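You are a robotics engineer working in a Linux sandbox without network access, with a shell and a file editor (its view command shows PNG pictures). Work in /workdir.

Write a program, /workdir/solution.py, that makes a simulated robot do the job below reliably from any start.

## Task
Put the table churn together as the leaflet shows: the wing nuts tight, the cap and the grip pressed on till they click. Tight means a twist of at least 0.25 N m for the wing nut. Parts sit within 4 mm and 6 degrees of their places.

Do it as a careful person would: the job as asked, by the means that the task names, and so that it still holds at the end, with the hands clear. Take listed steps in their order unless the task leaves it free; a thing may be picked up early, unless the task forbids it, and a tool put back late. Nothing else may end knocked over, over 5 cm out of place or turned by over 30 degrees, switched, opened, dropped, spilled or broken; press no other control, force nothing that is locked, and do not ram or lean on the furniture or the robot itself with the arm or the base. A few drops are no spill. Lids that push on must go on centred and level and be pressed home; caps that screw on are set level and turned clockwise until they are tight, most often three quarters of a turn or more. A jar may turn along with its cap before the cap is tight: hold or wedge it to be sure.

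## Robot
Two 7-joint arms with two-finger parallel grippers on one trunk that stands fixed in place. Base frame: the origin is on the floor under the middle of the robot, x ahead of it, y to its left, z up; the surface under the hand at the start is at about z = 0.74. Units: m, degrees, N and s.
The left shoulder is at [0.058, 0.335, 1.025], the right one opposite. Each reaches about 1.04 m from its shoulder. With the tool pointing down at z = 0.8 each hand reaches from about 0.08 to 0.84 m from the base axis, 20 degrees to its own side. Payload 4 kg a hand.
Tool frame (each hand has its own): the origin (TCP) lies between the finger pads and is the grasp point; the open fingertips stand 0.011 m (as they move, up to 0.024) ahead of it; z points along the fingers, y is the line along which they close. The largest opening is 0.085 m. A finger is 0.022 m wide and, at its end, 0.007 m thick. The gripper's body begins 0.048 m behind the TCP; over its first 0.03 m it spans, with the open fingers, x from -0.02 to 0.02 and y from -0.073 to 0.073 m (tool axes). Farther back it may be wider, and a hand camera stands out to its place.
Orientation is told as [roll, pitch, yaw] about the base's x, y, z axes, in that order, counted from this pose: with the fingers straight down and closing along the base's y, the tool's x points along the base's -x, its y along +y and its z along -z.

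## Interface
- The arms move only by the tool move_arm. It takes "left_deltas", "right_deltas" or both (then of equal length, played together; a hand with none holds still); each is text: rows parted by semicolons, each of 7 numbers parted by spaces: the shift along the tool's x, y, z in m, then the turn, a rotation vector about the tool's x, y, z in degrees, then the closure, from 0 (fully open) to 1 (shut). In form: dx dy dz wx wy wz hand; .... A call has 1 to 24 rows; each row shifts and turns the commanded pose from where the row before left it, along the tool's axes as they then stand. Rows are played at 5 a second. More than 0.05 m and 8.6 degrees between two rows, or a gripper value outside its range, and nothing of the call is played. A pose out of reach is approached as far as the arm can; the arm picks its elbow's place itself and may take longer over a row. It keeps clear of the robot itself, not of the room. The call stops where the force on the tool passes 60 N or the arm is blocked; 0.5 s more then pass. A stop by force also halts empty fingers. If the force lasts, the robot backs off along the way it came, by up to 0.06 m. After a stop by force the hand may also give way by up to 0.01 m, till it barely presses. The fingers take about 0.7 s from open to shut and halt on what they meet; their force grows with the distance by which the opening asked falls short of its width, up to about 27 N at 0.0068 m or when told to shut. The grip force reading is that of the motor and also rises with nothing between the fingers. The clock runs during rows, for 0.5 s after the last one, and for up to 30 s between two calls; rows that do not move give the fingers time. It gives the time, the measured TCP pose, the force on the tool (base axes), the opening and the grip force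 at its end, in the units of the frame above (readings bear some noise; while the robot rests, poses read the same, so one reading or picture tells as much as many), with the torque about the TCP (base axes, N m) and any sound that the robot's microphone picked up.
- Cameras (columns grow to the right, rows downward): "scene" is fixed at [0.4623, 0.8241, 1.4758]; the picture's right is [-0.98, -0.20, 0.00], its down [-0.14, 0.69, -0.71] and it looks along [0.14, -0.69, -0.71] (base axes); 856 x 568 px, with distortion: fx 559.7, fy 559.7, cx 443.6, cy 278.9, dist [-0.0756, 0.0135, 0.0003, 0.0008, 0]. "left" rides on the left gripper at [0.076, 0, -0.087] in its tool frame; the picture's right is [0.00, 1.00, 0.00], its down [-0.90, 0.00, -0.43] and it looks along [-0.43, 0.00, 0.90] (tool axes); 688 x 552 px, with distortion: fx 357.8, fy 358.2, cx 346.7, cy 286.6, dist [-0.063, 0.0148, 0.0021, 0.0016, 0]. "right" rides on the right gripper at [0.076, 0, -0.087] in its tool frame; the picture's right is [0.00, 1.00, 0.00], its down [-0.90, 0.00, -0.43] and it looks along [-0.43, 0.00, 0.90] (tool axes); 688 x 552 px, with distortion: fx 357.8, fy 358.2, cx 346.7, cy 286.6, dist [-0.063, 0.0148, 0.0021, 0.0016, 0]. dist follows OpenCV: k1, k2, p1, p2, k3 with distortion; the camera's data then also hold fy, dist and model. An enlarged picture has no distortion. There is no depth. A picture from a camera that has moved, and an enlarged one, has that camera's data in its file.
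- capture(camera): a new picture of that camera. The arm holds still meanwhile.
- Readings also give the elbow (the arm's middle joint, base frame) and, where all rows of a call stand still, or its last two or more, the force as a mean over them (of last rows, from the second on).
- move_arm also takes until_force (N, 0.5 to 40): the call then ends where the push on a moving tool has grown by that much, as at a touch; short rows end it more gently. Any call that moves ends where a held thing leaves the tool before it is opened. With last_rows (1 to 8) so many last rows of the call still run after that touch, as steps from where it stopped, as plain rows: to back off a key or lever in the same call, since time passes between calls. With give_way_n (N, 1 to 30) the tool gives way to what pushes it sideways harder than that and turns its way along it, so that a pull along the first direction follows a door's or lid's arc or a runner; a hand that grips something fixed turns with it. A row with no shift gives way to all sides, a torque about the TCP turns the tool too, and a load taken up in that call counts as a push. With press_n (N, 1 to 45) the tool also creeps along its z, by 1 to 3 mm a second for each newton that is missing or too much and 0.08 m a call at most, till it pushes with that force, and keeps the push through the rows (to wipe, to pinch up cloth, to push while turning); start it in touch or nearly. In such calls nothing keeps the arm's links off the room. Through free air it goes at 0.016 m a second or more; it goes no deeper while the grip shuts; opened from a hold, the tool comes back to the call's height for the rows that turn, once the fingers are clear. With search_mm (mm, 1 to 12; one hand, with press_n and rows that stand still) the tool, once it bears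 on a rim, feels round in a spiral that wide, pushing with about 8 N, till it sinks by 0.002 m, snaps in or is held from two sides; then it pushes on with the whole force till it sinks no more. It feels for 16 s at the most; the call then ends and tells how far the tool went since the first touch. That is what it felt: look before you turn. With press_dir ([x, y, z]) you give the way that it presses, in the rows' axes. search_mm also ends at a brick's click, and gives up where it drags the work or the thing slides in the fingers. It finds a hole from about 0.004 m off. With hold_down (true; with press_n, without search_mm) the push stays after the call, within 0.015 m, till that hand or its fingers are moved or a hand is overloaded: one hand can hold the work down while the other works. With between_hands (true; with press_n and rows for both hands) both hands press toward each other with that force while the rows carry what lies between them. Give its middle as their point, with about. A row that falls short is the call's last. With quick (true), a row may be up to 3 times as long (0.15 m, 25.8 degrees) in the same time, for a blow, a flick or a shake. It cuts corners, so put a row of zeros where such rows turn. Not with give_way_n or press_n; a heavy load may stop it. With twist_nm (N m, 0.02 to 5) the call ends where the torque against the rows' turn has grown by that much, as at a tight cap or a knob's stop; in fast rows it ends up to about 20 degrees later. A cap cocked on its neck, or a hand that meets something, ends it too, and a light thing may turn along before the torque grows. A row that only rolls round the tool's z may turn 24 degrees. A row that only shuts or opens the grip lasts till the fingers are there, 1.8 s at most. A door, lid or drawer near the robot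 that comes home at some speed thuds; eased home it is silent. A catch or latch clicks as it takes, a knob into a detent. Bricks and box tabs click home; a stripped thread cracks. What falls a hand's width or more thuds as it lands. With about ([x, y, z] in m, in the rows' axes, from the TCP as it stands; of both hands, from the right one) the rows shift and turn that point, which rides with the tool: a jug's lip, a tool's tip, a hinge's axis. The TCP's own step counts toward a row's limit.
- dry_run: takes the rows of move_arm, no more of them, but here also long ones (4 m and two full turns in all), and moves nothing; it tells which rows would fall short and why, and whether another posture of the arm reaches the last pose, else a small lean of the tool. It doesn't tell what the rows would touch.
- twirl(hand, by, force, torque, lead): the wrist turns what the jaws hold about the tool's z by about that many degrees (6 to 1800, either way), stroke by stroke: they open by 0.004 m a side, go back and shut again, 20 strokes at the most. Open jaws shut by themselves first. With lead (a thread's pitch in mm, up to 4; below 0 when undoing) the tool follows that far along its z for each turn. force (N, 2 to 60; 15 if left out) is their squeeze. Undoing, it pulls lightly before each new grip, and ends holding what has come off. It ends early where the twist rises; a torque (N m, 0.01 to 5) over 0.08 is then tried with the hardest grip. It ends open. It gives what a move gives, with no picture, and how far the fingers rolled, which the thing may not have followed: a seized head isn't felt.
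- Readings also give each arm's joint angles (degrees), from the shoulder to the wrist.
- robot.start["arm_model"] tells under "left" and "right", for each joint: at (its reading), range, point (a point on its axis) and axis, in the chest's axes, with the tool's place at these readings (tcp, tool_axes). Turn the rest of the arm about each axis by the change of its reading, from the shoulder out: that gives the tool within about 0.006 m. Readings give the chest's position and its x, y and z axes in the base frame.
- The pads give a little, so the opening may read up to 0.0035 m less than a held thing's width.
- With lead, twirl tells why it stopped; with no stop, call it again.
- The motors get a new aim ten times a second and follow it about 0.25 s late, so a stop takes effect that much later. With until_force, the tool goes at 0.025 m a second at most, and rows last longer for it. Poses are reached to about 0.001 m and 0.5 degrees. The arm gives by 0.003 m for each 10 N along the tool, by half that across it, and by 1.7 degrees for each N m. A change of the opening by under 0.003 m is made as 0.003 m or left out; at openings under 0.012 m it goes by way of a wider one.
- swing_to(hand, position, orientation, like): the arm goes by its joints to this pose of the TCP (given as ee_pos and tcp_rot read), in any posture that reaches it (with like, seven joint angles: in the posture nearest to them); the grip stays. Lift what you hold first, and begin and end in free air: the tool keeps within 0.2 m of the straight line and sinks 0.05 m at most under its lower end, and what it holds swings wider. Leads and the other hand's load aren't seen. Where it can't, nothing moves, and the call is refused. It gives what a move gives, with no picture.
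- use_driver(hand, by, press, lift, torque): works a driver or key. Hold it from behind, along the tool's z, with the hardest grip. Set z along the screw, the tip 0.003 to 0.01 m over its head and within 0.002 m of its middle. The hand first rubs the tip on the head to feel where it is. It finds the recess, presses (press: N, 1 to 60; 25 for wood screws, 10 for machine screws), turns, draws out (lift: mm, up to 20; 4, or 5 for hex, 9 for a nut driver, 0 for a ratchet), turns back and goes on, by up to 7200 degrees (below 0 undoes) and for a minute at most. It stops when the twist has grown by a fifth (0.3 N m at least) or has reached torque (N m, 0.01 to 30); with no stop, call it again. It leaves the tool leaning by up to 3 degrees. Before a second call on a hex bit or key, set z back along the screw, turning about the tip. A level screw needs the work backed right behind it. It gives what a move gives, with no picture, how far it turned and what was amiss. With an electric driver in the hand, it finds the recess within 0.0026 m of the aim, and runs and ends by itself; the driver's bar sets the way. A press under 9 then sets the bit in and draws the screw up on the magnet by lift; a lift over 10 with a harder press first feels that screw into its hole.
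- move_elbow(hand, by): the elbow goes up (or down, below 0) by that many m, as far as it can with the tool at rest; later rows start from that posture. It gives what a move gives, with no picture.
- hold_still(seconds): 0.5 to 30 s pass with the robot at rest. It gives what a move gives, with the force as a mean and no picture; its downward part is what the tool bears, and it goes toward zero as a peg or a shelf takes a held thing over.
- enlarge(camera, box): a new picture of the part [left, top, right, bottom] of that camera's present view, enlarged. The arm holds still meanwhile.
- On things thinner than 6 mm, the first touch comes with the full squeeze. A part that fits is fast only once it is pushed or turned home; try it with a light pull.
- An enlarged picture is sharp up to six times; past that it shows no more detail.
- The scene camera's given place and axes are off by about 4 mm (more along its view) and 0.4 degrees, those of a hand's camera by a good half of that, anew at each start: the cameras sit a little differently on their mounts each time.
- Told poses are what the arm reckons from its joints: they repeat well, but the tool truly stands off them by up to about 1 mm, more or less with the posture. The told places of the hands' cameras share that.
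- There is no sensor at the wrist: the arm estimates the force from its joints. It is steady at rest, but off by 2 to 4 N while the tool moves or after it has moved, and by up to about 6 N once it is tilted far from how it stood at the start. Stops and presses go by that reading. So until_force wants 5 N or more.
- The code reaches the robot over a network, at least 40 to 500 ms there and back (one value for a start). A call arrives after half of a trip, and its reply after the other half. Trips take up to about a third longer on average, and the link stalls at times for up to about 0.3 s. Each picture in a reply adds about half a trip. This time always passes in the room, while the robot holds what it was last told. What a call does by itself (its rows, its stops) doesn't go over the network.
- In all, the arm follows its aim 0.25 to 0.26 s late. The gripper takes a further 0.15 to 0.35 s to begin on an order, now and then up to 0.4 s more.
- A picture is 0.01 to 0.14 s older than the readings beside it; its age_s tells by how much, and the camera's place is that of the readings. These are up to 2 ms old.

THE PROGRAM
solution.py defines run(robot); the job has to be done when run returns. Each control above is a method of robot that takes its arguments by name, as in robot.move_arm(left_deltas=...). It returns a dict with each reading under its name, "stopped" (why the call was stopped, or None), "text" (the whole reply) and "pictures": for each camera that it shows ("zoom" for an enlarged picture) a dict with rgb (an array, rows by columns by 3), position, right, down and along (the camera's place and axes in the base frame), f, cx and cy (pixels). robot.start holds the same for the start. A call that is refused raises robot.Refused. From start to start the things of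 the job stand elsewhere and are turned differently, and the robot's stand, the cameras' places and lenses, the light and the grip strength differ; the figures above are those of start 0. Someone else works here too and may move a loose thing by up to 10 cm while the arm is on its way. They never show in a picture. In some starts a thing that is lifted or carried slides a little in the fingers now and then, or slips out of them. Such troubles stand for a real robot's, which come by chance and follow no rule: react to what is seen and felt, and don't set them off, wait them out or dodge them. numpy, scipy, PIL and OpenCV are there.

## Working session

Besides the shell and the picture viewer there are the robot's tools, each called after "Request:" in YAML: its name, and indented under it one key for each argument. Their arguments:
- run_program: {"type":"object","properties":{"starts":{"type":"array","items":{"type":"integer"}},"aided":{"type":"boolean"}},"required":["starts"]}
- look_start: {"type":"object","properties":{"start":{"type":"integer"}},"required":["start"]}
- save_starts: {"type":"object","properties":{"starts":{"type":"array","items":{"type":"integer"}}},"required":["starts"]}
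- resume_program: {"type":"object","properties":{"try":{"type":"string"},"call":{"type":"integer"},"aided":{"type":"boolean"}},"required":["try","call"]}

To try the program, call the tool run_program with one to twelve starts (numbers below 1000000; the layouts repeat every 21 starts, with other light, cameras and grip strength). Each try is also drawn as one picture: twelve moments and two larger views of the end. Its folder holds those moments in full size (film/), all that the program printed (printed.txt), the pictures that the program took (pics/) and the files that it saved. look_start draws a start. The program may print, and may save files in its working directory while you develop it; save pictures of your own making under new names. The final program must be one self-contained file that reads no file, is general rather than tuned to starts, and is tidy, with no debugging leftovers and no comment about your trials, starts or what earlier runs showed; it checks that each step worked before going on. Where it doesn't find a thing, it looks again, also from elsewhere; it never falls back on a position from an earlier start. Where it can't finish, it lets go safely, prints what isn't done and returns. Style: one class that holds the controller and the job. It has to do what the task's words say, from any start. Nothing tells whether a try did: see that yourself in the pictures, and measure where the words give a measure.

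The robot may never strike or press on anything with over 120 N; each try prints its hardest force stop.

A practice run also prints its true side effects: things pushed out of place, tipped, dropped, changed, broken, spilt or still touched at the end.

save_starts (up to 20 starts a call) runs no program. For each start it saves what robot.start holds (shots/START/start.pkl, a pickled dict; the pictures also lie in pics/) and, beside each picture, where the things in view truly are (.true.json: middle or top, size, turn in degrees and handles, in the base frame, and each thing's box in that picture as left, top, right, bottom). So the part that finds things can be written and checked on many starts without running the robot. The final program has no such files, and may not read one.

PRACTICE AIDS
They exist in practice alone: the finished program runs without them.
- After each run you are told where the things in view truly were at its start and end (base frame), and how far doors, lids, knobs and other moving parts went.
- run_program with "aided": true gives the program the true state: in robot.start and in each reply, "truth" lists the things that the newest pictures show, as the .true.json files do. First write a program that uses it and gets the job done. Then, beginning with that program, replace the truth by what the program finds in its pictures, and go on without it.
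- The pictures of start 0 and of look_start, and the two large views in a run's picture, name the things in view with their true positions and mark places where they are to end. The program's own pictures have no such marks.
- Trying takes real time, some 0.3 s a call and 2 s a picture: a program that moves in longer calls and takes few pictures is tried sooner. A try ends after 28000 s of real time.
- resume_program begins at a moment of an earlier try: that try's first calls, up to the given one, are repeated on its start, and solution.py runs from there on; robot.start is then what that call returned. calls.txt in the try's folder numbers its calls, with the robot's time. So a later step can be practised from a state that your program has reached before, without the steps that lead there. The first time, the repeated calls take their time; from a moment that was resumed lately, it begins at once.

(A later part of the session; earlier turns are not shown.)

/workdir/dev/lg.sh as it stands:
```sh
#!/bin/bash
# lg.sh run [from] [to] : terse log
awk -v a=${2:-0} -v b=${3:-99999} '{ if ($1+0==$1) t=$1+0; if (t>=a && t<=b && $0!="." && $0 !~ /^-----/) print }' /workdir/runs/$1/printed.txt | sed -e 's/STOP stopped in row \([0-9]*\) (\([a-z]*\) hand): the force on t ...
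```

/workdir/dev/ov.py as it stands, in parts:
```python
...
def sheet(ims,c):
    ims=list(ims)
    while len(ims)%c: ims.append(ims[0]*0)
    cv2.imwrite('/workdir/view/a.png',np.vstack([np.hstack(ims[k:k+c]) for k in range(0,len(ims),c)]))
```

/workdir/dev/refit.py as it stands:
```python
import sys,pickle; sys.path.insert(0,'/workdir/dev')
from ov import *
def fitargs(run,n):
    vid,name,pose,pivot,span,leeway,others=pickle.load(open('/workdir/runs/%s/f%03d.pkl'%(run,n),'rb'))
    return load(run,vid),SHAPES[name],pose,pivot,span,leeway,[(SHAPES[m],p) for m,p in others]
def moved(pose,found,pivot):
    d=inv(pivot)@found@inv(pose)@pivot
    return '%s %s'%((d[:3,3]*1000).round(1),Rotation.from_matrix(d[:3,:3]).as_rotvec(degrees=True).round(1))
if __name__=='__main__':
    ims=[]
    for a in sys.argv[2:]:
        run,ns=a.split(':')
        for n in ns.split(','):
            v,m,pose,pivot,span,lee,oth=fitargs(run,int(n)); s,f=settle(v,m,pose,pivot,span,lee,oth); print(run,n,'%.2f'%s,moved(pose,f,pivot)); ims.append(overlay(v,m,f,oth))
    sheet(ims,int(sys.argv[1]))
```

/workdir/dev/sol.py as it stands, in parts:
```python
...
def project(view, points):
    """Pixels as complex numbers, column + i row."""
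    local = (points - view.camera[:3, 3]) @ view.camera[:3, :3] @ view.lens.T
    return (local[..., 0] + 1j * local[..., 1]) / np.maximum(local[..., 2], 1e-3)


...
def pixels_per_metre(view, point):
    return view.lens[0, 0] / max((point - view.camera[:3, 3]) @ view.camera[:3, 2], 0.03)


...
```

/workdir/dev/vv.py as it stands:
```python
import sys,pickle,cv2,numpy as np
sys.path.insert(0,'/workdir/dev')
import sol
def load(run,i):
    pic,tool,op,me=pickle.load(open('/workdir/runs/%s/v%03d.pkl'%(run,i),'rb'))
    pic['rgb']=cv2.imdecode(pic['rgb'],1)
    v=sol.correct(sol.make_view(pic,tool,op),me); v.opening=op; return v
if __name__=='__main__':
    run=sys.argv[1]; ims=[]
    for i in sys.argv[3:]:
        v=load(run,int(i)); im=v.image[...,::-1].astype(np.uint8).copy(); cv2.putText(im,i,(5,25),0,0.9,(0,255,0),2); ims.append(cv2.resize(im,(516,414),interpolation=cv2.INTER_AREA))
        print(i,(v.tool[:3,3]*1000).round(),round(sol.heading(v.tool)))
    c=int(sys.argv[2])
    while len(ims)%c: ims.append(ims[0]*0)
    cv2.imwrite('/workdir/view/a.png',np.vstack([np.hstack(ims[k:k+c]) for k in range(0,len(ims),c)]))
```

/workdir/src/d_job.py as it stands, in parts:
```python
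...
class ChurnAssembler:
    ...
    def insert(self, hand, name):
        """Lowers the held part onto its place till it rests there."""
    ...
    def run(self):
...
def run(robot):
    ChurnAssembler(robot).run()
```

```bash
cd /workdir && head -6 runs/023_start6/printed.txt | sed -e 's/  */ /g' | cut -c1-140; python3 - <<'EOF'
import pickle,numpy as np
for s in range(40):
    st=pickle.load(open('/workdir/shots/%d/start.pkl'%s,'rb'))
    j=[[int(a) for a in st[h+'_joint angles']] for h in ('left','right')]
    if s in (0,1,6,27) or any(abs(x[0])>60 or x[1]<10 or abs(x[4])>70 for x in j): print(s, np.round(st['left_ee_pos'],2), j[0], np.round(st['right_ee_pos'],2), j[1])
EOF
sed -n '/482/,$p' /dev/null; W=300 dev/lg.sh 023_start12 482 560 | grep -E -B2 -A1 "66 N" | cut -c1-300 | head -5; grep -n "" runs/023_start12/calls.txt | sed -n 1,3p | cut -c1-200; python3 dev/vv.py 023_start9 3 66 67 69
```

```text
 0.0 === bring_tub_near real 0 cpu 1
 3.6 search v1 tub 3.2s 0.77 [596.4 -38.7 741.1] y30.2 l0.0 | 0.15 [594.6 -47.1 739. ] y11.8 l0.0
 3.6 fit#1 v1 tub 0.77 [596.4 -38.7 741.2] y30.2 l0.0 moved [-0. 0. 0.1] [-0. 0. -0.]
 16.3 fit#2 v2 tub 0.75 [597.8 -32.9 738. ] y30.1 l0.0 moved [ 4.2 4.3 -3.2] [ 0. 0. -0.1]
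 16.3 slide right [597.8 -32.9 738. ] y30.1 l0.0 -> [557.8 -32.9 738. ] y30.1 l0.0 strain 0.032 -> 0.000
 19.9 REACH right hand out of reach, approached as far as the arm can: row 1 (row 1: joint 1 at its end (1 is at the shoulder); shor
0 [0.42 0.18 1.07] [-21, 21, -62, 87, 19, 82, 138] [ 0.49 -0.24  1.02] [-26, 31, -62, 86, 28, 79, 141]
1 [0.51 0.19 1.04] [-10, 30, -47, 76, 21, 82, 144] [ 0.42 -0.2   1.11] [-28, 21, -71, 84, 20, 89, 138]
6 [0.45 0.11 1.13] [14, 19, -23, 68, 7, 93, 143] [ 0.42 -0.35  1.13] [114, -31, 78, 87, 31, 98, 147]
17 [0.54 0.07 1.08] [18, 34, -21, 54, 12, 92, 144] [ 0.4  -0.37  1.13] [65, 19, 99, 89, -19, 93, -146]
18 [0.4  0.23 1.11] [2, 6, -16, 88, 1, 85, 161] [ 0.5  -0.21  1.03] [-14, 27, -46, 82, 20, 78, 147]
19 [0.45 0.07 1.1 ] [21, 23, -19, 67, 7, 90, 140] [ 0.42 -0.35  1.07] [116, -37, 77, 95, 36, 93, 140]
27 [0.54 0.08 1.04] [17, 34, -20, 62, 11, 84, 144] [ 0.46 -0.29  1.07] [-43, 32, -81, 87, 32, 87, 142]
 518.6 search v79 grip 0.0s 0.89 [554.2 -422.3 742.4] y-0.0 l0.0 | 0.32 [551.1 -425.2 742.9] y-0.5 l0.0
 518.6 lift second nut [490.4 -40.7 741.5] y120.8 l7.8 tool [490.7 -44.4 768.8] y-59.2 l7.8 wind 89 slant -0 effort 2.32
 520.8 STOP stopped in row 24 (right hand): the force on the tool passed its limit at 66 N (the readings are from after th
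Trouble: the right arm stopped: stopped in row 24 (right hand): the force on the tool passed its limit at 66 N (the readings are from after the stop); the commanded pose is now the measured one
 539.5 search v82 nut 0.2s 0.33 [482.3 -49.6 743. ] y122.7 l0.0 | 0.30 [482.1 -47.8 743. ] y125.5 l0.0
1:1 2.4 s move_arm
2:2 3.5 s move_arm
3:3 3.6 s capture
66 [ 529. -418.  833.] -113
67 [ 540. -394.  957.] -27
69 [ 601. -394.  957.] -56
```

View /workdir/view/a.png

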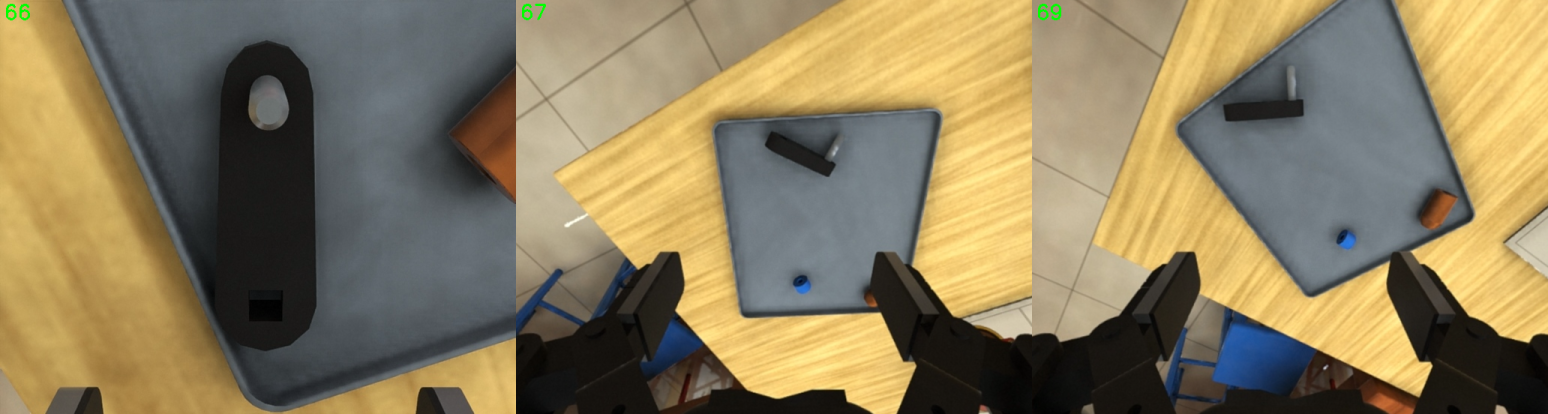

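```bash
cd /workdir
grep -E "fit#.*nut 0\.[4-9]" runs/023_start12/printed.txt | sed -e 's/  */ /g' | awk '$1>500 && $1<520' | cut -c1-90; grep -E "lift|lower|shut|Trouble" runs/023_start10/printed.txt | sed -e 's/  */ /g; s/ F .*Mz [^ ]*//; s/ J .*//' | tail -14 | cut -c1-150
cat > /tmp/t.py <<'EOF'
import sys; sys.path.insert(0,'/workdir/dev')
from refit import *
def crop(run,i,c,r):
    v=load(run,i); p=project(v,np.array([c]))[0]; k=210/(r*pixels_per_metre(v,np.array(c)))
    im=cv2.warpAffine(v.image[...,::-1].astype(np.uint8),np.array([[k,0,210-k*p.real],[0,k,210-k*p.imag]]),(420,420),flags=cv2.INTER_CUBIC); cv2.putText(im,'%s v%d'%(run[4:],i),(4,18),0,.6,(0,255,0),2); return im
import glob
print(len(glob.glob('/workdir/runs/023_start14/v*.pkl')))
sheet([crop('023_start12',60,(.633,-.436,.753),.035),crop('023_start12',81,(.49,-.04,.75),.06),crop('023_start10',45,(.764,.308,.79),.16),crop('023_start14',124,(.417,-.106,.767),.09)],4)
EOF
python3 /tmp/t.py
```

```text
 514.3 fit#86 v80 nut 0.56 [487.5 -37.3 743.1] y120.7 l0.0 moved [3.8 5.3 0. ] [ 0. -0. -9
 514.3 fit#87 v80 nut 0.73 [490.4 -39.4 741.7] y121.6 l8.4 moved [ 3. -3.5 -1.4] [8.4 0.5 
 518.6 fit#88 v81 nut 0.76 [490.4 -40.7 741.5] y120.8 l7.8 moved [ 0. -1.2 -0.2] [-0.6 0.2
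 194.4 lower from [-42.7 37.9 32.6] to [-0.2 0.1 -0.5] tcp [530. 406.2 806.3] y135.4 l59.7 o 30.0
 195.8 shut tcp [529.6 405.8 806.4] y135.3 l59.3 o 5.5
 206.7 lower from [ 0.1 -0.9 68.9] to [ 1.3 -0.8 64.5] tcp [679. 285.4 901.8] y95.5 l25.2 o 5.5
 214.5 lift can [684.7 283.7 786.8] y4.3 l84.4 tool [770.9 332.8 807.4] y4.3 l6.2 wind 6 slant -90 effort 0.18
 226.7 lower from [-9. -4.3 77.8] to [-5.2 -1.9 51.4] tcp [764.5 331.9 861.3] y4.0 l7.4 o 29.5
Trouble: the fingers met something over the can
 234.5 lift can [786.9 290. 800.1] y-176.3 l96.8 tool [692.9 243.4 799.9] y1.9 l32.0 wind 12 slant 65 effort 0.66
 255.4 lower from [-42.9 1.1 68.1] to [-0.8 1.5 0.5] tcp [696. 247.6 801.3] y2.3 l32.0 o 30.5
 256.8 shut tcp [696. 247.6 801.2] y2.3 l31.6 o 0.0
Trouble: the fingers missed the can
 257.6 shut tcp [696. 247.6 801.3] y2.3 l31.6 o 0.0
Trouble: the can cannot be taken as it lies
Trouble: the can cannot be taken as it lies
Trouble: the can cannot be taken as it lies
125
```

View /workdir/view/a.png

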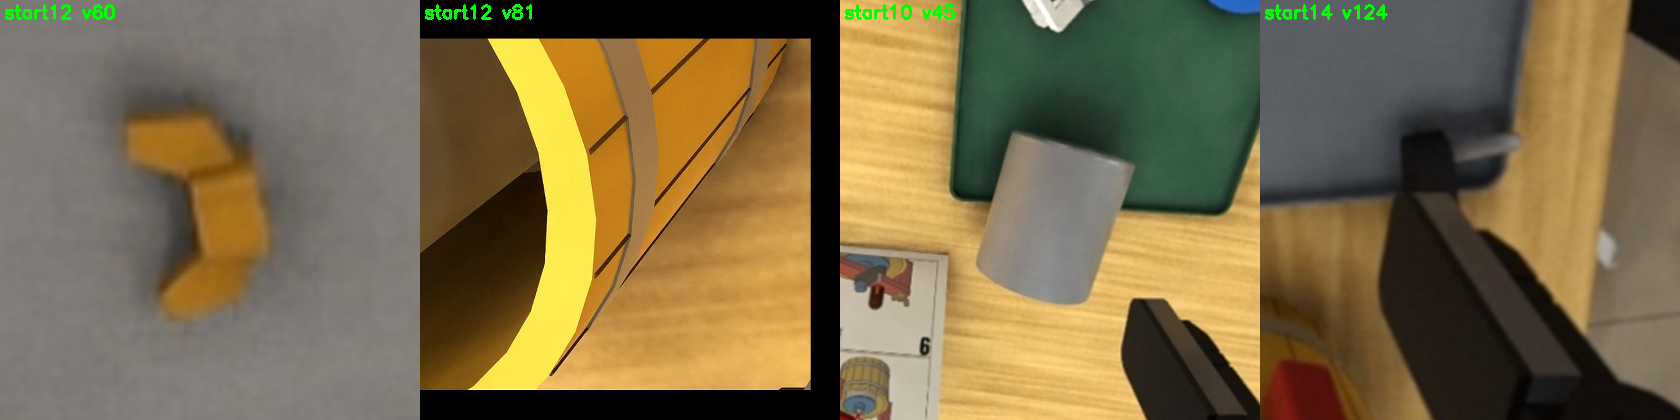

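```bash
cd /workdir; wc -l src/*.py dev/hooks.py; cat src/a_geometry.py src/b_parts.py
```

```text
  151 src/a_geometry.py
  132 src/b_parts.py
  262 src/c_vision.py
  842 src/d_job.py
   83 dev/hooks.py
 1470 total
"""Puts the table churn together in the order of its leaflet.

Each part is found by fitting a model of its edges to the hand cameras' pictures. It is measured
again in the fingers, lowered onto its measured place till it is felt, and checked by sight.
"""
from functools import lru_cache
from types import SimpleNamespace as Record

import cv2
import numpy as np
from scipy.spatial import ConvexHull
from scipy.spatial.transform import Rotation


# ---------------------------------------------------------------- poses

def frame(place=(0, 0, 0), yaw=0.0, pitch=0.0, roll=0.0):
    """A 4 x 4 pose from a place and angles in degrees."""
    pose = np.eye(4)
    pose[:3, :3] = Rotation.from_euler("xyz", [roll, pitch, yaw], degrees=True).as_matrix()
    pose[:3, 3] = place
    return pose


def nudge(step):
    """The pose that shifts by step[:3] (m) and turns by the rotation vector step[3:] (rad)."""
    pose = np.eye(4)
    pose[:3, :3] = Rotation.from_rotvec(step[3:]).as_matrix()
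    pose[:3, 3] = step[:3]
    return pose


def carry(pose, points):
    return np.asarray(points) @ pose[:3, :3].T + pose[:3, 3]


def heading(pose):
    """The yaw of a part or a tool, taken from its y axis."""
    return np.degrees(np.arctan2(-pose[0, 1], pose[1, 1]))


def lean(pose):
    """Degrees by which a part's axis is off the vertical."""
    return np.degrees(np.arccos(np.clip(pose[2, 2], -1, 1)))


def raised(pose, height):
    return frame((0, 0, height)) @ pose


def apart(pose, other):
    return np.linalg.norm(pose[:2, 3] - other[:2, 3])


def wrap(angle, period=360):
    return (angle + period / 2) % period - period / 2


def grid(step, *halves):
    axes = [np.arange(-round(half / step), round(half / step) + 1) * step for half in halves]
    return np.stack(np.meshgrid(*axes, indexing="ij"), axis=-1).reshape(-1, len(halves))


inv = np.linalg.inv
DOWN = np.diag([-1.0, 1.0, -1.0, 1.0])


# ---------------------------------------------------------------- shapes

COLOURS = ("red", "blue", "yellow", "brass", "brown", "black", "steel", "wood")


def circle(radius, z, x=0.0, sides=32, start=0.0):
    angles = np.radians(start) + np.arange(sides) * 2 * np.pi / sides
    return np.c_[x + radius * np.cos(angles), radius * np.sin(angles), np.full(sides, z)]


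def edge_rows(a, b, face1, face2):
    """Points along an edge, each with its stretch of the edge and the normals of both faces."""
    count = int(np.ceil(np.linalg.norm(b - a) / 0.003))
    return [np.r_[a + (b - a) * (k + 0.5) / count, (b - a) / count, face1, face2] for k in range(count)]


def solid(colour, corners, bore=0.0):
    """A convex piece (corners in mm). One can look into it within bore mm of its axis."""
    corners = np.asarray(corners, float) / 1000
    hull = ConvexHull(corners)
    normals, rows = hull.equations[:, :3], []
    for face, (ends, neighbours) in enumerate(zip(hull.simplices, hull.neighbors)):
        for k, other in enumerate(neighbours):
            if other > face and normals[face] @ normals[other] < 0.99999:
                rows += edge_rows(*corners[np.delete(ends, k)], normals[face], normals[other])
    planes = np.unique(hull.equations.round(7), axis=0)
    return Record(colour=colour, rows=np.array(rows), corners=corners, planes=planes, bore=bore / 1000)


def lathe(colour, *profile, x=0.0, bore=0.0):
    """A turned piece from (radius, height) pairs in mm."""
    return solid(colour, np.vstack([circle(radius, z, x) for radius, z in profile]), bore)


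def block(colour, xs, ys, zs):
    return solid(colour, [(x, y, z) for x in xs for y in ys for z in zs])


def hole(colour, outline, up=1):
    """The rim of a hole (outline in mm) in a face that looks up or, with up = -1, down."""
    outline, rows = outline / 1000, []
    for a, b in zip(outline, np.roll(outline, -1, axis=0)):
        inward = outline.mean(axis=0) - (a + b) / 2
        rows += edge_rows(a, b, [0, 0, up], inward / np.linalg.norm(inward))
    return Record(colour=colour, rows=np.array(rows), planes=None, bore=0.0)


def shape(*pieces):
    rows = np.vstack([piece.rows for piece in pieces])
    low, high = rows[:, :3].min(axis=0), rows[:, :3].max(axis=0)
    return Record(rows=rows, points=rows[:, :3], middle=(low + high) / 2, size=np.linalg.norm(high - low),
                  colours=np.concatenate([[COLOURS.index(piece.colour)] * len(piece.rows) for piece in pieces]),
                  solids=[piece for piece in pieces if piece.planes is not None])


def hidden(points, eye, bodies):
    """Which points the (shape, pose) bodies hide from the eye."""
    covered = np.zeros(len(points), bool)
    for model, pose in bodies:
        back = inv(pose)
        start = carry(back, eye)
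        rays = carry(back, points) - start
        for piece in model.solids:
            gap = piece.planes[:, :3] @ start + piece.planes[:, 3] + 0.00015
            rate = rays @ piece.planes[:, :3].T
            reach = -gap / np.where(np.abs(rate) < 1e-12, 1e-12, rate)
            enter = np.where(rate < 0, reach, 0).max(axis=1)
            leave = np.where(rate >= 0, reach, 1).min(axis=1)
            entry = start + rays * enter[:, None]
            looks_in = (np.hypot(*entry[:, :2].T) < piece.bore) & (leave >= 1)
            covered |= (enter < np.minimum(leave, 1)) & ~looks_in
    return covered


def lowest(model, pose):
    return carry(pose, model.points)[:, 2].min()


def plate(colour, corners, zs):
    return solid(colour, [(x, y, z) for x, y, *_ in corners for z in zs])


def square(half, z):
    return circle(half * 2 ** 0.5, z, sides=4, start=45)


def fingertip(opening):
    """How far the fingertips stand ahead of the TCP."""
    return 0.024 - 0.013 * ((opening - 0.01) / 0.075) ** 2


@lru_cache(maxsize=None)
def gripper(millimetres):
    """The fingers, their links and the palm in the tool frame, a little oversize."""
    tip, half = fingertip(millimetres / 1000) * 1000, millimetres / 2
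    pieces = [block("black", (-33, 33), (-30, 30), (-85, -63))]
    for side in (1, -1):
        pad = [(x, half + y, tip - z) for x in (-11.8, 11.8) for y, z in ((-0.8, -0.5), (8, -0.5), (14, 16), (14, 40), (-0.8, 40))]
        link = [(x, half + y, tip - z) for x in (-15, 15) for y, z in ((4, 34), (14, 33), (33, 54))]
        link += [(x, y, z) for x in (-21, 21) for y, z in ((half + 1, tip - 46), (4, -72), (half + 34, -80))]
        pieces += [solid("black", np.array(corners) * [1, side, 1]) for corners in (pad, link)]
    return shape(*pieces)


WRIST_AND_CAMERA = shape(lathe("black", (45, -300), (45, -75)), block("black", (40, 102), (-28, 28), (-125, -62)))


# ---------------------------------------------------------------- the churn

def vanes(xs, zs):
    return [block("steel", xs, (-1.9, 1.9), zs), block("steel", (-1.9, 1.9), xs, zs)]


def stud(x, foot):
    return lathe("steel", (4, foot), (4, 167.6), (3, 170), x=x)


def bridge(foot):
    corners = [(a * x, b * y) for x, y in ((106, 9), (100, 14), (7, 19.8)) for a in (1, -1) for b in (1, -1)]
    holes = [hole("red", circle(radius, foot + 14, x)) for radius, x in ((6.9, 0), (4.75, 93), (4.75, -93))]
    return plate("red", corners, (foot, foot + 14)), *holes


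TUB = (lathe("yellow", (72, 0), (81, 115), bore=72), hole("yellow", circle(71.9, 115)),
       lathe("steel", (53, 29.3), (53, 29.6), bore=46.5), hole("steel", circle(46.5, 29.6)),
       *[block("red", (side * 79.2, side * 102.4), (-10.4, 10.4), (74, 142.5)) for side in (1, -1)],
       stud(93, 142.5), stud(-93, 142.5))
SHAFT_END = (solid("steel", np.vstack([square(4.3, 134), square(4.3, 148.5), square(3, 151)])),
             lathe("steel", (3, 151), (3, 161.5), (1.5, 164)))
SHAPES = {
    "tub": shape(*TUB),
    "bridged tub": shape(*TUB, *bridge(142)),
    "can": shape(lathe("steel", (44.9, 0), (44.9, 105), bore=41.9), hole("steel", circle(41.9, 105))),
    "dasher": shape(lathe("steel", (6, 0), (6, 134)), *SHAFT_END, *vanes((-30.8, 30.8), (0, 12.7)),
                    *vanes((-30.8, 30.8), (36.6, 43.8)), *vanes((-30.8, 30.8), (68.6, 79.8)),
                    *vanes((30.8, 39.8), (0, 79.8)), *vanes((-39.8, -30.8), (0, 79.8))),
    "lid": shape(lathe("blue", (40, 0), (41, 8)), lathe("blue", (46.9, 8), (46.9, 11)),
                 lathe("blue", (14.9, 11), (14.9, 27)), hole("blue", circle(6.9, 27))),
    "bridge": shape(*bridge(0)),
    "nut": shape(lathe("brass", (9, 0), (9, 10.5)), hole("brass", circle(4.4, 10.5)), hole("brass", circle(4.4, 0), -1),
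                 *[solid("brass", [(side * x, y, z) for y in (2, -2) for x, z in
                                   ((7, 2.2), (16.5, 6), (18.9, 19.3), (12.9, 19.3), (7, 10.5))]) for side in (1, -1)]),
    "crank": shape(plate("black", np.vstack([circle(14, 0, sides=12), circle(11, 0, 55, sides=12)]), (0, 15)),
                   hole("black", square(4.65, 15)), hole("black", square(4.65, 0), -1),
                   lathe("steel", (4, 15), (4, 42.8), (2.5, 45), x=55)),
    "cap": shape(lathe("blue", (11, 0), (11, 12), (10.2, 14.7), (5, 16))),
    "grip": shape(lathe("brown", (12.5, 0), (12.5, 34.5), (11.8, 39.5), (10.2, 43), (7.5, 46))),
    "stud": shape(stud(0, 156)),
    "shaft end": shape(*SHAFT_END),
}


def part(model, hand, period, step, seat=0.0, entry=0.02, proud=0.003, hold=(0, 0, 0), opening=0.0, falls=()):
    """period: the turn after which it looks the same (0 if round); step: the grid it is sought on.
    seat: its foot above the table when fitted; entry: from how far above that it is lowered gently;
    proud: how far above its seat it may come to rest when it is set on.
    hold: its width where it is pinched, that spot's height, and how far the fingertips reach past it;
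    opening: how wide the fingers come down; falls: the ways it may lie other than upright."""
    width, pinch, bite = hold
    return Record(model=SHAPES[model], hand=hand, period=period, step=step, seat=seat, entry=entry, proud=proud,
                  width=width, pinch=pinch, bite=bite, opening=opening, falls=falls)


ON_SIDE, ON_HEAD = frame(pitch=90), frame(pitch=180)
NUT = part("nut", "right", 180, 0.002, 0.156, proud=0.0095, hold=(0.018, 0.006, 0.003), opening=0.036)
PARTS = {
    "tub": part("tub", "left", 180, 0.006),
    "can": part("can", "left", 0, 0.004, 0.014, 0.028, hold=(0.003, 0.091, 0.014), opening=0.03, falls=[ON_SIDE]),
    "dasher": part("dasher", "left", 90, 0.004, 0.018, 0.108, hold=(0.012, 0.12, 0.012), opening=0.04,
                   falls=[ON_SIDE @ frame(yaw=45)]),
    "lid": part("lid", "left", 0, 0.005, 0.111, 0.077, hold=(0.0298, 0.02, 0.006), opening=0.055),
    "bridge": part("bridge", "right", 180, 0.005, 0.142, 0.046, hold=(0.0396, 0.007, 0.004), opening=0.062),
    "first nut": NUT,
    "second nut": NUT,
    "crank": part("crank", "right", 360, 0.003, 0.156, 0.032, hold=(0.028, 0.007, 0.004), opening=0.046),
    "cap": part("cap", "right", 0, 0.003, 0.171, 0.018, 0.006, (0.022, 0.009, 0.005), 0.04, [ON_SIDE, ON_HEAD]),
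    "grip": part("grip", "right", 0, 0.003, 0.171, 0.036, 0.006, (0.025, 0.028, 0.008), 0.043, [ON_SIDE]),
}
STUD_AT = {"first nut": 0.093, "second nut": -0.093}
PUSH_FITS = ("cap", "grip")
CAN_WALL, TUB_WALL = 0.0434, 0.0765
CRANK_THROW = 0.055
CRANK_PLAY = 6        # degrees that the crank turns before the dasher follows
THREAD_PITCH = 0.0012
TIGHT = 0.25          # N m
TABLE = 0.74
UPPER_ARM, FOREARM = 0.421, 0.3145
ARM = 0.722           # from the shoulder to the wrist, at ease
HAND = 0.3095         # from the wrist to the TCP
GIVE = 0.0007         # m that the arm gives for each newton of push
SIDES = {"left": 1, "right": -1}
OTHER = {"left": "right", "right": "left"}


@lru_cache(maxsize=None)
def rests(name):
    """For each way that a part may lie, its poses at all turns, with its middle above the origin."""
    spec, groups = PARTS[name], []
    turn_step = min(15, np.degrees(5 * spec.step / spec.model.size))
    for way in (frame(), *spec.falls):
        period = spec.period if abs(way[2, 2]) > 0.99 else 360
        way = frame((*-carry(way, spec.model.middle)[:2], -lowest(spec.model, way))) @ way
        groups.append([frame(yaw=turn) @ way for turn in np.arange(0, max(period, 1), turn_step)])
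    return groups


def nearest_twin(name, pose, other):
    """Of the poses in which a part looks the same as in this one, that which is turned least from the other."""
    turn = heading(inv(other) @ pose)
    period = PARTS[name].period
    return pose @ frame(yaw=(wrap(turn, period) if period else 0) - turn)


def pitch_allowed(pitch):
    """Whether the hand can work near the table at this pitch; below 0 its camera hangs low."""
    return -44 < pitch < 72
```

```bash
cd /workdir; cat src/c_vision.py
```

```text
# ---------------------------------------------------------------- pictures

HINTED, FOUND, CLEAR = 0.28, 0.45, 0.68    # shares of a model's edges that a picture bears out
ANY_WAY = (7, 7, 5, 4, 4, 9)


def edge_field(image):
    """Per pixel the squared colour gradient as a complex number (twice its angle), and its energy."""
    soft = cv2.GaussianBlur(image, (0, 0), 0.9)
    slope = (cv2.Sobel(soft, cv2.CV_32F, 1, 0) + 1j * cv2.Sobel(soft, cv2.CV_32F, 0, 1)) / 8
    return (slope ** 2).sum(axis=2), (np.abs(slope) ** 2).sum(axis=2)


def colour_maps(image):
    """How well each pixel fits each of COLOURS, from 0 to 1."""
    hue, saturation, value = cv2.split(cv2.cvtColor(cv2.GaussianBlur(image, (0, 0), 0.7) / 255, cv2.COLOR_RGB2HSV))

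    def ramp(values, none, full):
        return np.clip((values - none) / (full - none), 0, 1)

    def tint(middle, width, pale, full):
        off = np.abs((hue - middle + 180) % 360 - 180)
        return ramp(off, width + 8, width) * ramp(saturation, pale, full)

    return np.stack([tint(2, 11, 0.3, 0.6), tint(215, 18, 0.33, 0.55), tint(47, 11, 0.3, 0.6), tint(40, 8, 0.3, 0.7),
                     tint(17, 9, 0.15, 0.55), ramp(value, 0.3, 0.18), ramp(saturation, 0.6, 0.25) * ramp(value, 0.08, 0.17),
                     np.maximum(tint(42, 13, 0.27, 0.45), tint(48, 13, 0.04, 0.22) * ramp(value, 0.85, 0.95))])


def make_view(picture, tool, opening):
    """A picture without distortion, with the camera's pose and the gripper that stands in it."""
    rgb = np.ascontiguousarray(picture["rgb"])
    lens = np.array([[picture["f"], 0, picture["cx"]], [0, picture.get("fy", picture["f"]), picture["cy"]], [0, 0, 1]])
    if np.any(picture.get("dist", 0)):
        rgb = cv2.undistort(rgb, lens, np.array(picture["dist"], float))
    camera = np.eye(4)
    camera[:3] = np.c_[picture["right"], picture["down"], picture["along"], picture["position"]]
    image = rgb.astype(np.float32)
    field = edge_field(image)[0]
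    return Record(image=image, lens=lens, tool=tool, mount=inv(tool) @ camera, camera=camera,
                  edges=np.dstack([field.real, field.imag]), bodies=[(gripper(round(opening * 1000)), tool)], levels={})


def mount_frame(view):
    """The tool's axes at the camera's place: the frame in which the camera's mount is corrected."""
    return view.tool @ frame(view.mount[:3, 3])


def correct(view, mount_error):
    pivot = mount_frame(view)
    view.camera = pivot @ nudge(mount_error) @ inv(pivot) @ view.tool @ view.mount
    return view


def project(view, points):
    """Pixels as complex numbers, column + i row."""
    local = (points - view.camera[:3, 3]) @ view.camera[:3, :3] @ view.lens.T
    return (local[..., 0] + 1j * local[..., 1]) / np.maximum(local[..., 2], 1e-3)


def inside(view, pixels, margin=2):
    height, width = view.image.shape[:2]
    return ((pixels.real > margin) & (pixels.real < width - 1 - margin)
            & (pixels.imag > margin) & (pixels.imag < height - 1 - margin))


def outline(view, model, pose, others=()):
    """The model's edges as they would show: points, pixels, outward normals, weights and colours."""
    points = carry(pose, model.points)
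    along, face1, face2 = (model.rows[:, k:k + 3] @ pose[:3, :3].T for k in (3, 6, 9))
    sight = view.camera[:3, 3] - points
    front1, front2 = (face1 * sight).sum(axis=1) > 0, (face2 * sight).sum(axis=1) > 0
    sharp = (face1 * face2).sum(axis=1) < 0.9
    keep = np.flatnonzero((front1 != front2) | (sharp & front1))
    keep = keep[~hidden(points[keep], view.camera[:3, 3], [(model, pose), *others])]
    points, pixels = points[keep], project(view, points[keep])
    stretch = project(view, points + along[keep]) - pixels
    normals = 1j * stretch / (np.abs(stretch) + 1e-9)
    outward = project(view, points + 1e-4 * (face1 + face2)[keep]) - pixels
    normals *= np.where((outward * normals.conj()).real < 0, -1, 1)
    return Record(points=points, pixels=pixels, normals=normals, colours=model.colours[keep],
                  weights=np.minimum(np.abs(stretch), 8) * np.where((front1 != front2)[keep], 1, 0.5))


def pick(record, keep):
    return Record(**{name: values[keep] for name, values in vars(record).items()})


def edge_offsets(view, seen, reach):
    """How far along each normal the picture's edge lies (pixels), and how clear it is (0 to 1)."""
    steps = np.arange(-reach - 0.5, reach + 0.75, 0.5)
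    spots = seen.pixels[:, None] + seen.normals[:, None] * steps
    field = cv2.remap(view.edges, spots.real.astype(np.float32), spots.imag.astype(np.float32), cv2.INTER_LINEAR) @ [1, 1j]
    strength = np.sqrt(np.maximum((field * seen.normals[:, None].conj() ** 2).real, 0))
    middle = strength[:, 1:-1]
    peaks = (middle >= strength[:, :-2]) & (middle >= strength[:, 2:])
    merit = peaks * np.log1p(middle / 2) * np.exp(-(steps[1:-1] / reach) ** 2)
    best, index = merit.argmax(axis=1) + 1, np.arange(len(merit))
    before, top, after = (strength[index, np.clip(best + k, 0, len(steps) - 1)] for k in (-2, 0, 2))
    fraction = np.clip((before - after) / np.minimum(2 * (before + after - 2 * top), -1e-6), -0.5, 0.5)
    return steps[best] + fraction, peaks.any(axis=1) * top ** 2 / (top ** 2 + 2.5 ** 2)


def slopes(view, seen, pivot):
    """Pixels that each edge point moves along its normal per unit shift and turn of the pivot frame."""
    axes, arms = pivot[:3, :3], seen.points - pivot[:3, 3]
    per_shift = np.stack([((project(view, seen.points + 1e-5 * axis) - seen.pixels) * seen.normals.conj()).real / 1e-5
                          for axis in np.eye(3)], axis=1)
    return np.c_[per_shift @ axes, np.cross(arms, per_shift) @ axes]


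def level(view, shrink):
    """The view shrunk by a whole factor, with its colours and a broad edge field for searching."""
    if shrink not in view.levels:
        image = cv2.resize(view.image, None, fx=1 / shrink, fy=1 / shrink, interpolation=cv2.INTER_AREA)
        lens = np.array([[1, 0, 0.5 - shrink / 2], [0, 1, 0.5 - shrink / 2], [0, 0, shrink]]) @ view.lens / shrink
        field, energy = edge_field(image)
        real, imag, energy = (cv2.GaussianBlur(plane, (0, 0), 1.1) for plane in (field.real, field.imag, energy))
        small = Record(image=image, lens=lens, camera=view.camera, edges=(real + 1j * imag) / (energy + 6))
        free = np.zeros(image.shape[:2], np.uint8)
        free[1:-1, 1:-1] = 1
        for model, pose in view.bodies:
            for piece in model.solids:
                pixels = project(small, carry(pose, piece.corners))
                cv2.fillConvexPoly(free, cv2.convexHull(np.c_[pixels.real, pixels.imag].round().astype(np.int32)), 0)
        small.colours = colour_maps(image) * free
        view.levels[shrink] = small
    view.levels[shrink].camera = view.camera
    return view.levels[shrink]


def lookup(view, pixels):
    height, width = view.image.shape[:2]
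    return (np.clip(pixels.imag + 0.5, 0, height - 1).astype(int), np.clip(pixels.real + 0.5, 0, width - 1).astype(int))


def pixels_per_metre(view, point):
    return view.lens[0, 0] / max((point - view.camera[:3, 3]) @ view.camera[:3, 2], 0.03)


def visible(view, model, pose, others):
    seen = outline(view, model, pose, [*view.bodies, *others])
    return pick(seen, inside(view, seen.pixels, 4))


def best_match(view, model, poses, shifts, step, others=None):
    """(score, pose) of the shifted pose whose edges best lie on picture edges of the right colour.

    With others (bodies that may hide it), only what is in sight at the unshifted pose counts."""
    small = level(view, max(1, round(step * pixels_per_metre(view, carry(poses[0], model.middle)) / 2.5)))
    best = (0.0, poses[0])
    for pose in poses:
        seen = outline(view, model, pose) if others is None else visible(view, model, pose, others)
        if len(seen.points) < 12:
            continue
        total = np.cumsum(seen.weights)
        seen = pick(seen, np.searchsorted(total, (np.arange(90) + 0.5) / 90 * total[-1]))
        pixels = project(small, seen.points + shifts[:, None])
        colour = small.colours[(seen.colours, *lookup(small, pixels - 1.5 * seen.normals))]
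        edge = (small.edges[lookup(small, pixels)] * seen.normals.conj() ** 2).real
        scores = (colour * np.maximum(edge, 0)).mean(axis=1)
        if scores.max() > best[0]:
            best = (scores.max(), frame(shifts[scores.argmax()]) @ pose)
    return best


def residuals(view, model, pose, reach, others=()):
    """The visible edge points, how far off (pixels) the picture's edges lie, and the weight of each."""
    seen = visible(view, model, pose, others)
    if not len(seen.points):
        return seen, np.zeros(0), np.zeros(0)
    reach = max(2, round(reach * pixels_per_metre(view, seen.points.mean(axis=0))))
    offsets, clear = edge_offsets(view, seen, reach)
    return seen, offsets, seen.weights / 8 * clear / (1 + (offsets / (0.35 * reach)) ** 2) ** 2


def refine(view, model, pose, pivot, leeway, others=()):
    """The pose at which the model's edges lie on the picture's.

    leeway tells how far it may plausibly move along (mm) and about (degrees) the pivot's axes."""
    stiffness, moved, start = 1 / np.r_[np.divide(leeway[:3], 1000), np.radians(leeway[3:])] ** 2, np.zeros(6), pose
    for reach in (0.003, 0.002, 0.0015, 0.001, 0.0007, 0.0005):
        seen, offsets, weights = residuals(view, model, pose, reach, others)
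        rates = slopes(view, seen, pivot)
        moved += np.linalg.solve(np.diag(stiffness) + rates.T @ (rates * weights[:, None]),
                                 rates.T @ (weights * offsets) - stiffness * moved)
        pose = pivot @ nudge(moved) @ inv(pivot) @ start
    return pose


def support(view, model, pose, others=()):
    """The share of the model's visible edges that the picture shows in place and in colour."""
    seen = visible(view, model, pose, others)
    if len(seen.points) < 12:
        return 0.0
    near = max(1.0, 0.0004 * pixels_per_metre(view, seen.points.mean(axis=0)))
    offsets, clear = edge_offsets(view, seen, round(near) + 1)
    full = level(view, 1)
    colour = full.colours[(seen.colours, *lookup(full, seen.pixels - (near + 0.7) * seen.normals))]
    return float(np.average(clear * (np.abs(offsets) < near) * np.sqrt(colour), weights=seen.weights))


def settle(view, model, pose, pivot, span, leeway, others=()):
    """(support, pose) of the best fit near a pose; span is the range tried along (mm) and about (degrees)
    the pivot's axes before the pose is refined."""
    step = max(0.0015, max(span[:3]) / 5000)
    turn_step = np.degrees(5 * step / model.size)
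    poses = [pivot @ nudge(np.r_[0, 0, 0, np.radians(turn)]) @ inv(pivot) @ pose for turn in grid(turn_step, *span[3:])]
    shifts = grid(step, *np.divide(span[:3], 1000)) @ pivot[:3, :3].T
    fits = []
    for start in (pose, best_match(view, model, poses, shifts, step, others)[1]):
        fitted = refine(view, model, start, start @ inv(pose) @ pivot, leeway, others)
        fits.append((support(view, model, fitted, others), fitted))
    return max(fits, key=lambda fit: fit[0])


def leeway_at(pose):
    """A part that stands can only shift and turn on the table; one that has toppled can also roll."""
    return (9, 9, 2, 0.01, 0.01, 9) if lean(pose) < 0.5 else ANY_WAY


def search(view, model, lies, step, places):
    """(support, pose) of the likeliest of the places for a part, the best first.

    lies are the poses that it may have, with its middle above the origin."""
    small, found = level(view, 2), []
    pixels = project(small, places + [0, 0, carry(lies[0], model.middle)[2]])
    spread = max(3, round(0.6 * model.size * pixels_per_metre(small, places.mean(axis=0))))
    presence = cv2.blur(small.colours[model.colours[0]] ** 8, (spread, spread))
    places = places[inside(small, pixels) & (presence[lookup(small, pixels)] > 0.05)]
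    cells = np.round(places[:, :2] / 0.1)
    for cell in np.unique(cells, axis=0):
        here = places[(cells == cell).all(axis=1)]
        centre = here.mean(axis=0)
        found.append(best_match(view, model, [frame(centre) @ lie for lie in lies], here - centre, step))
    fits = []
    for score, pose in sorted(found, key=lambda entry: -entry[0])[:4]:
        span = (step * 1000, step * 1000, 0, 0, 0, np.degrees(3 * step / model.size) if len(lies) > 1 else 0)
        share, pose = settle(view, model, pose, frame(carry(pose, model.middle)), span, leeway_at(pose))
        shown = len(visible(view, model, pose, ()).points) / max(1, len(outline(view, model, pose).points))
        fits.append((share * min(1.0, shown / 0.7), pose))
    return sorted(fits, key=lambda fit: -fit[0])


def calibrate(views, model, poses):
    """The error of the camera's mount and the model's pose, from views of it with the tool at several turns."""
    turns = np.vstack([np.c_[np.eye(2), -view.tool[:2, :2]] for view in views])
    plain = np.linalg.lstsq(turns, np.concatenate([pose[:2, 3] for pose in poses]), rcond=None)[0]
    error = np.r_[plain[2:], np.mean([pose[2, 3] for pose in poses]) - TABLE, 0, 0, 0]
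    pose = frame((*plain[:2], TABLE), heading(poses[0]))
    stiffness = 1 / np.r_[[0.002] * 3, [0.003] * 3, 1, 1, 1] ** 2
    for reach in (0.003, 0.002, 0.002, 0.0015, 0.001, 0.0007, 0.0005):
        normal, pull = np.diag(stiffness), -stiffness * np.r_[error, 0, 0, 0]
        for view in views:
            seen, offsets, weights = residuals(correct(view, error), model, pose, reach)
            rates = np.c_[-slopes(view, seen, mount_frame(view)), slopes(view, seen, pose)[:, [0, 1, 5]]]
            normal, pull = normal + rates.T @ (rates * weights[:, None]), pull + rates.T @ (weights * offsets)
        change = np.linalg.solve(normal, pull)
        error, pose = error + change[:6], pose @ nudge(np.r_[change[6:8], 0, 0, 0, change[8]])
    return error, pose
```

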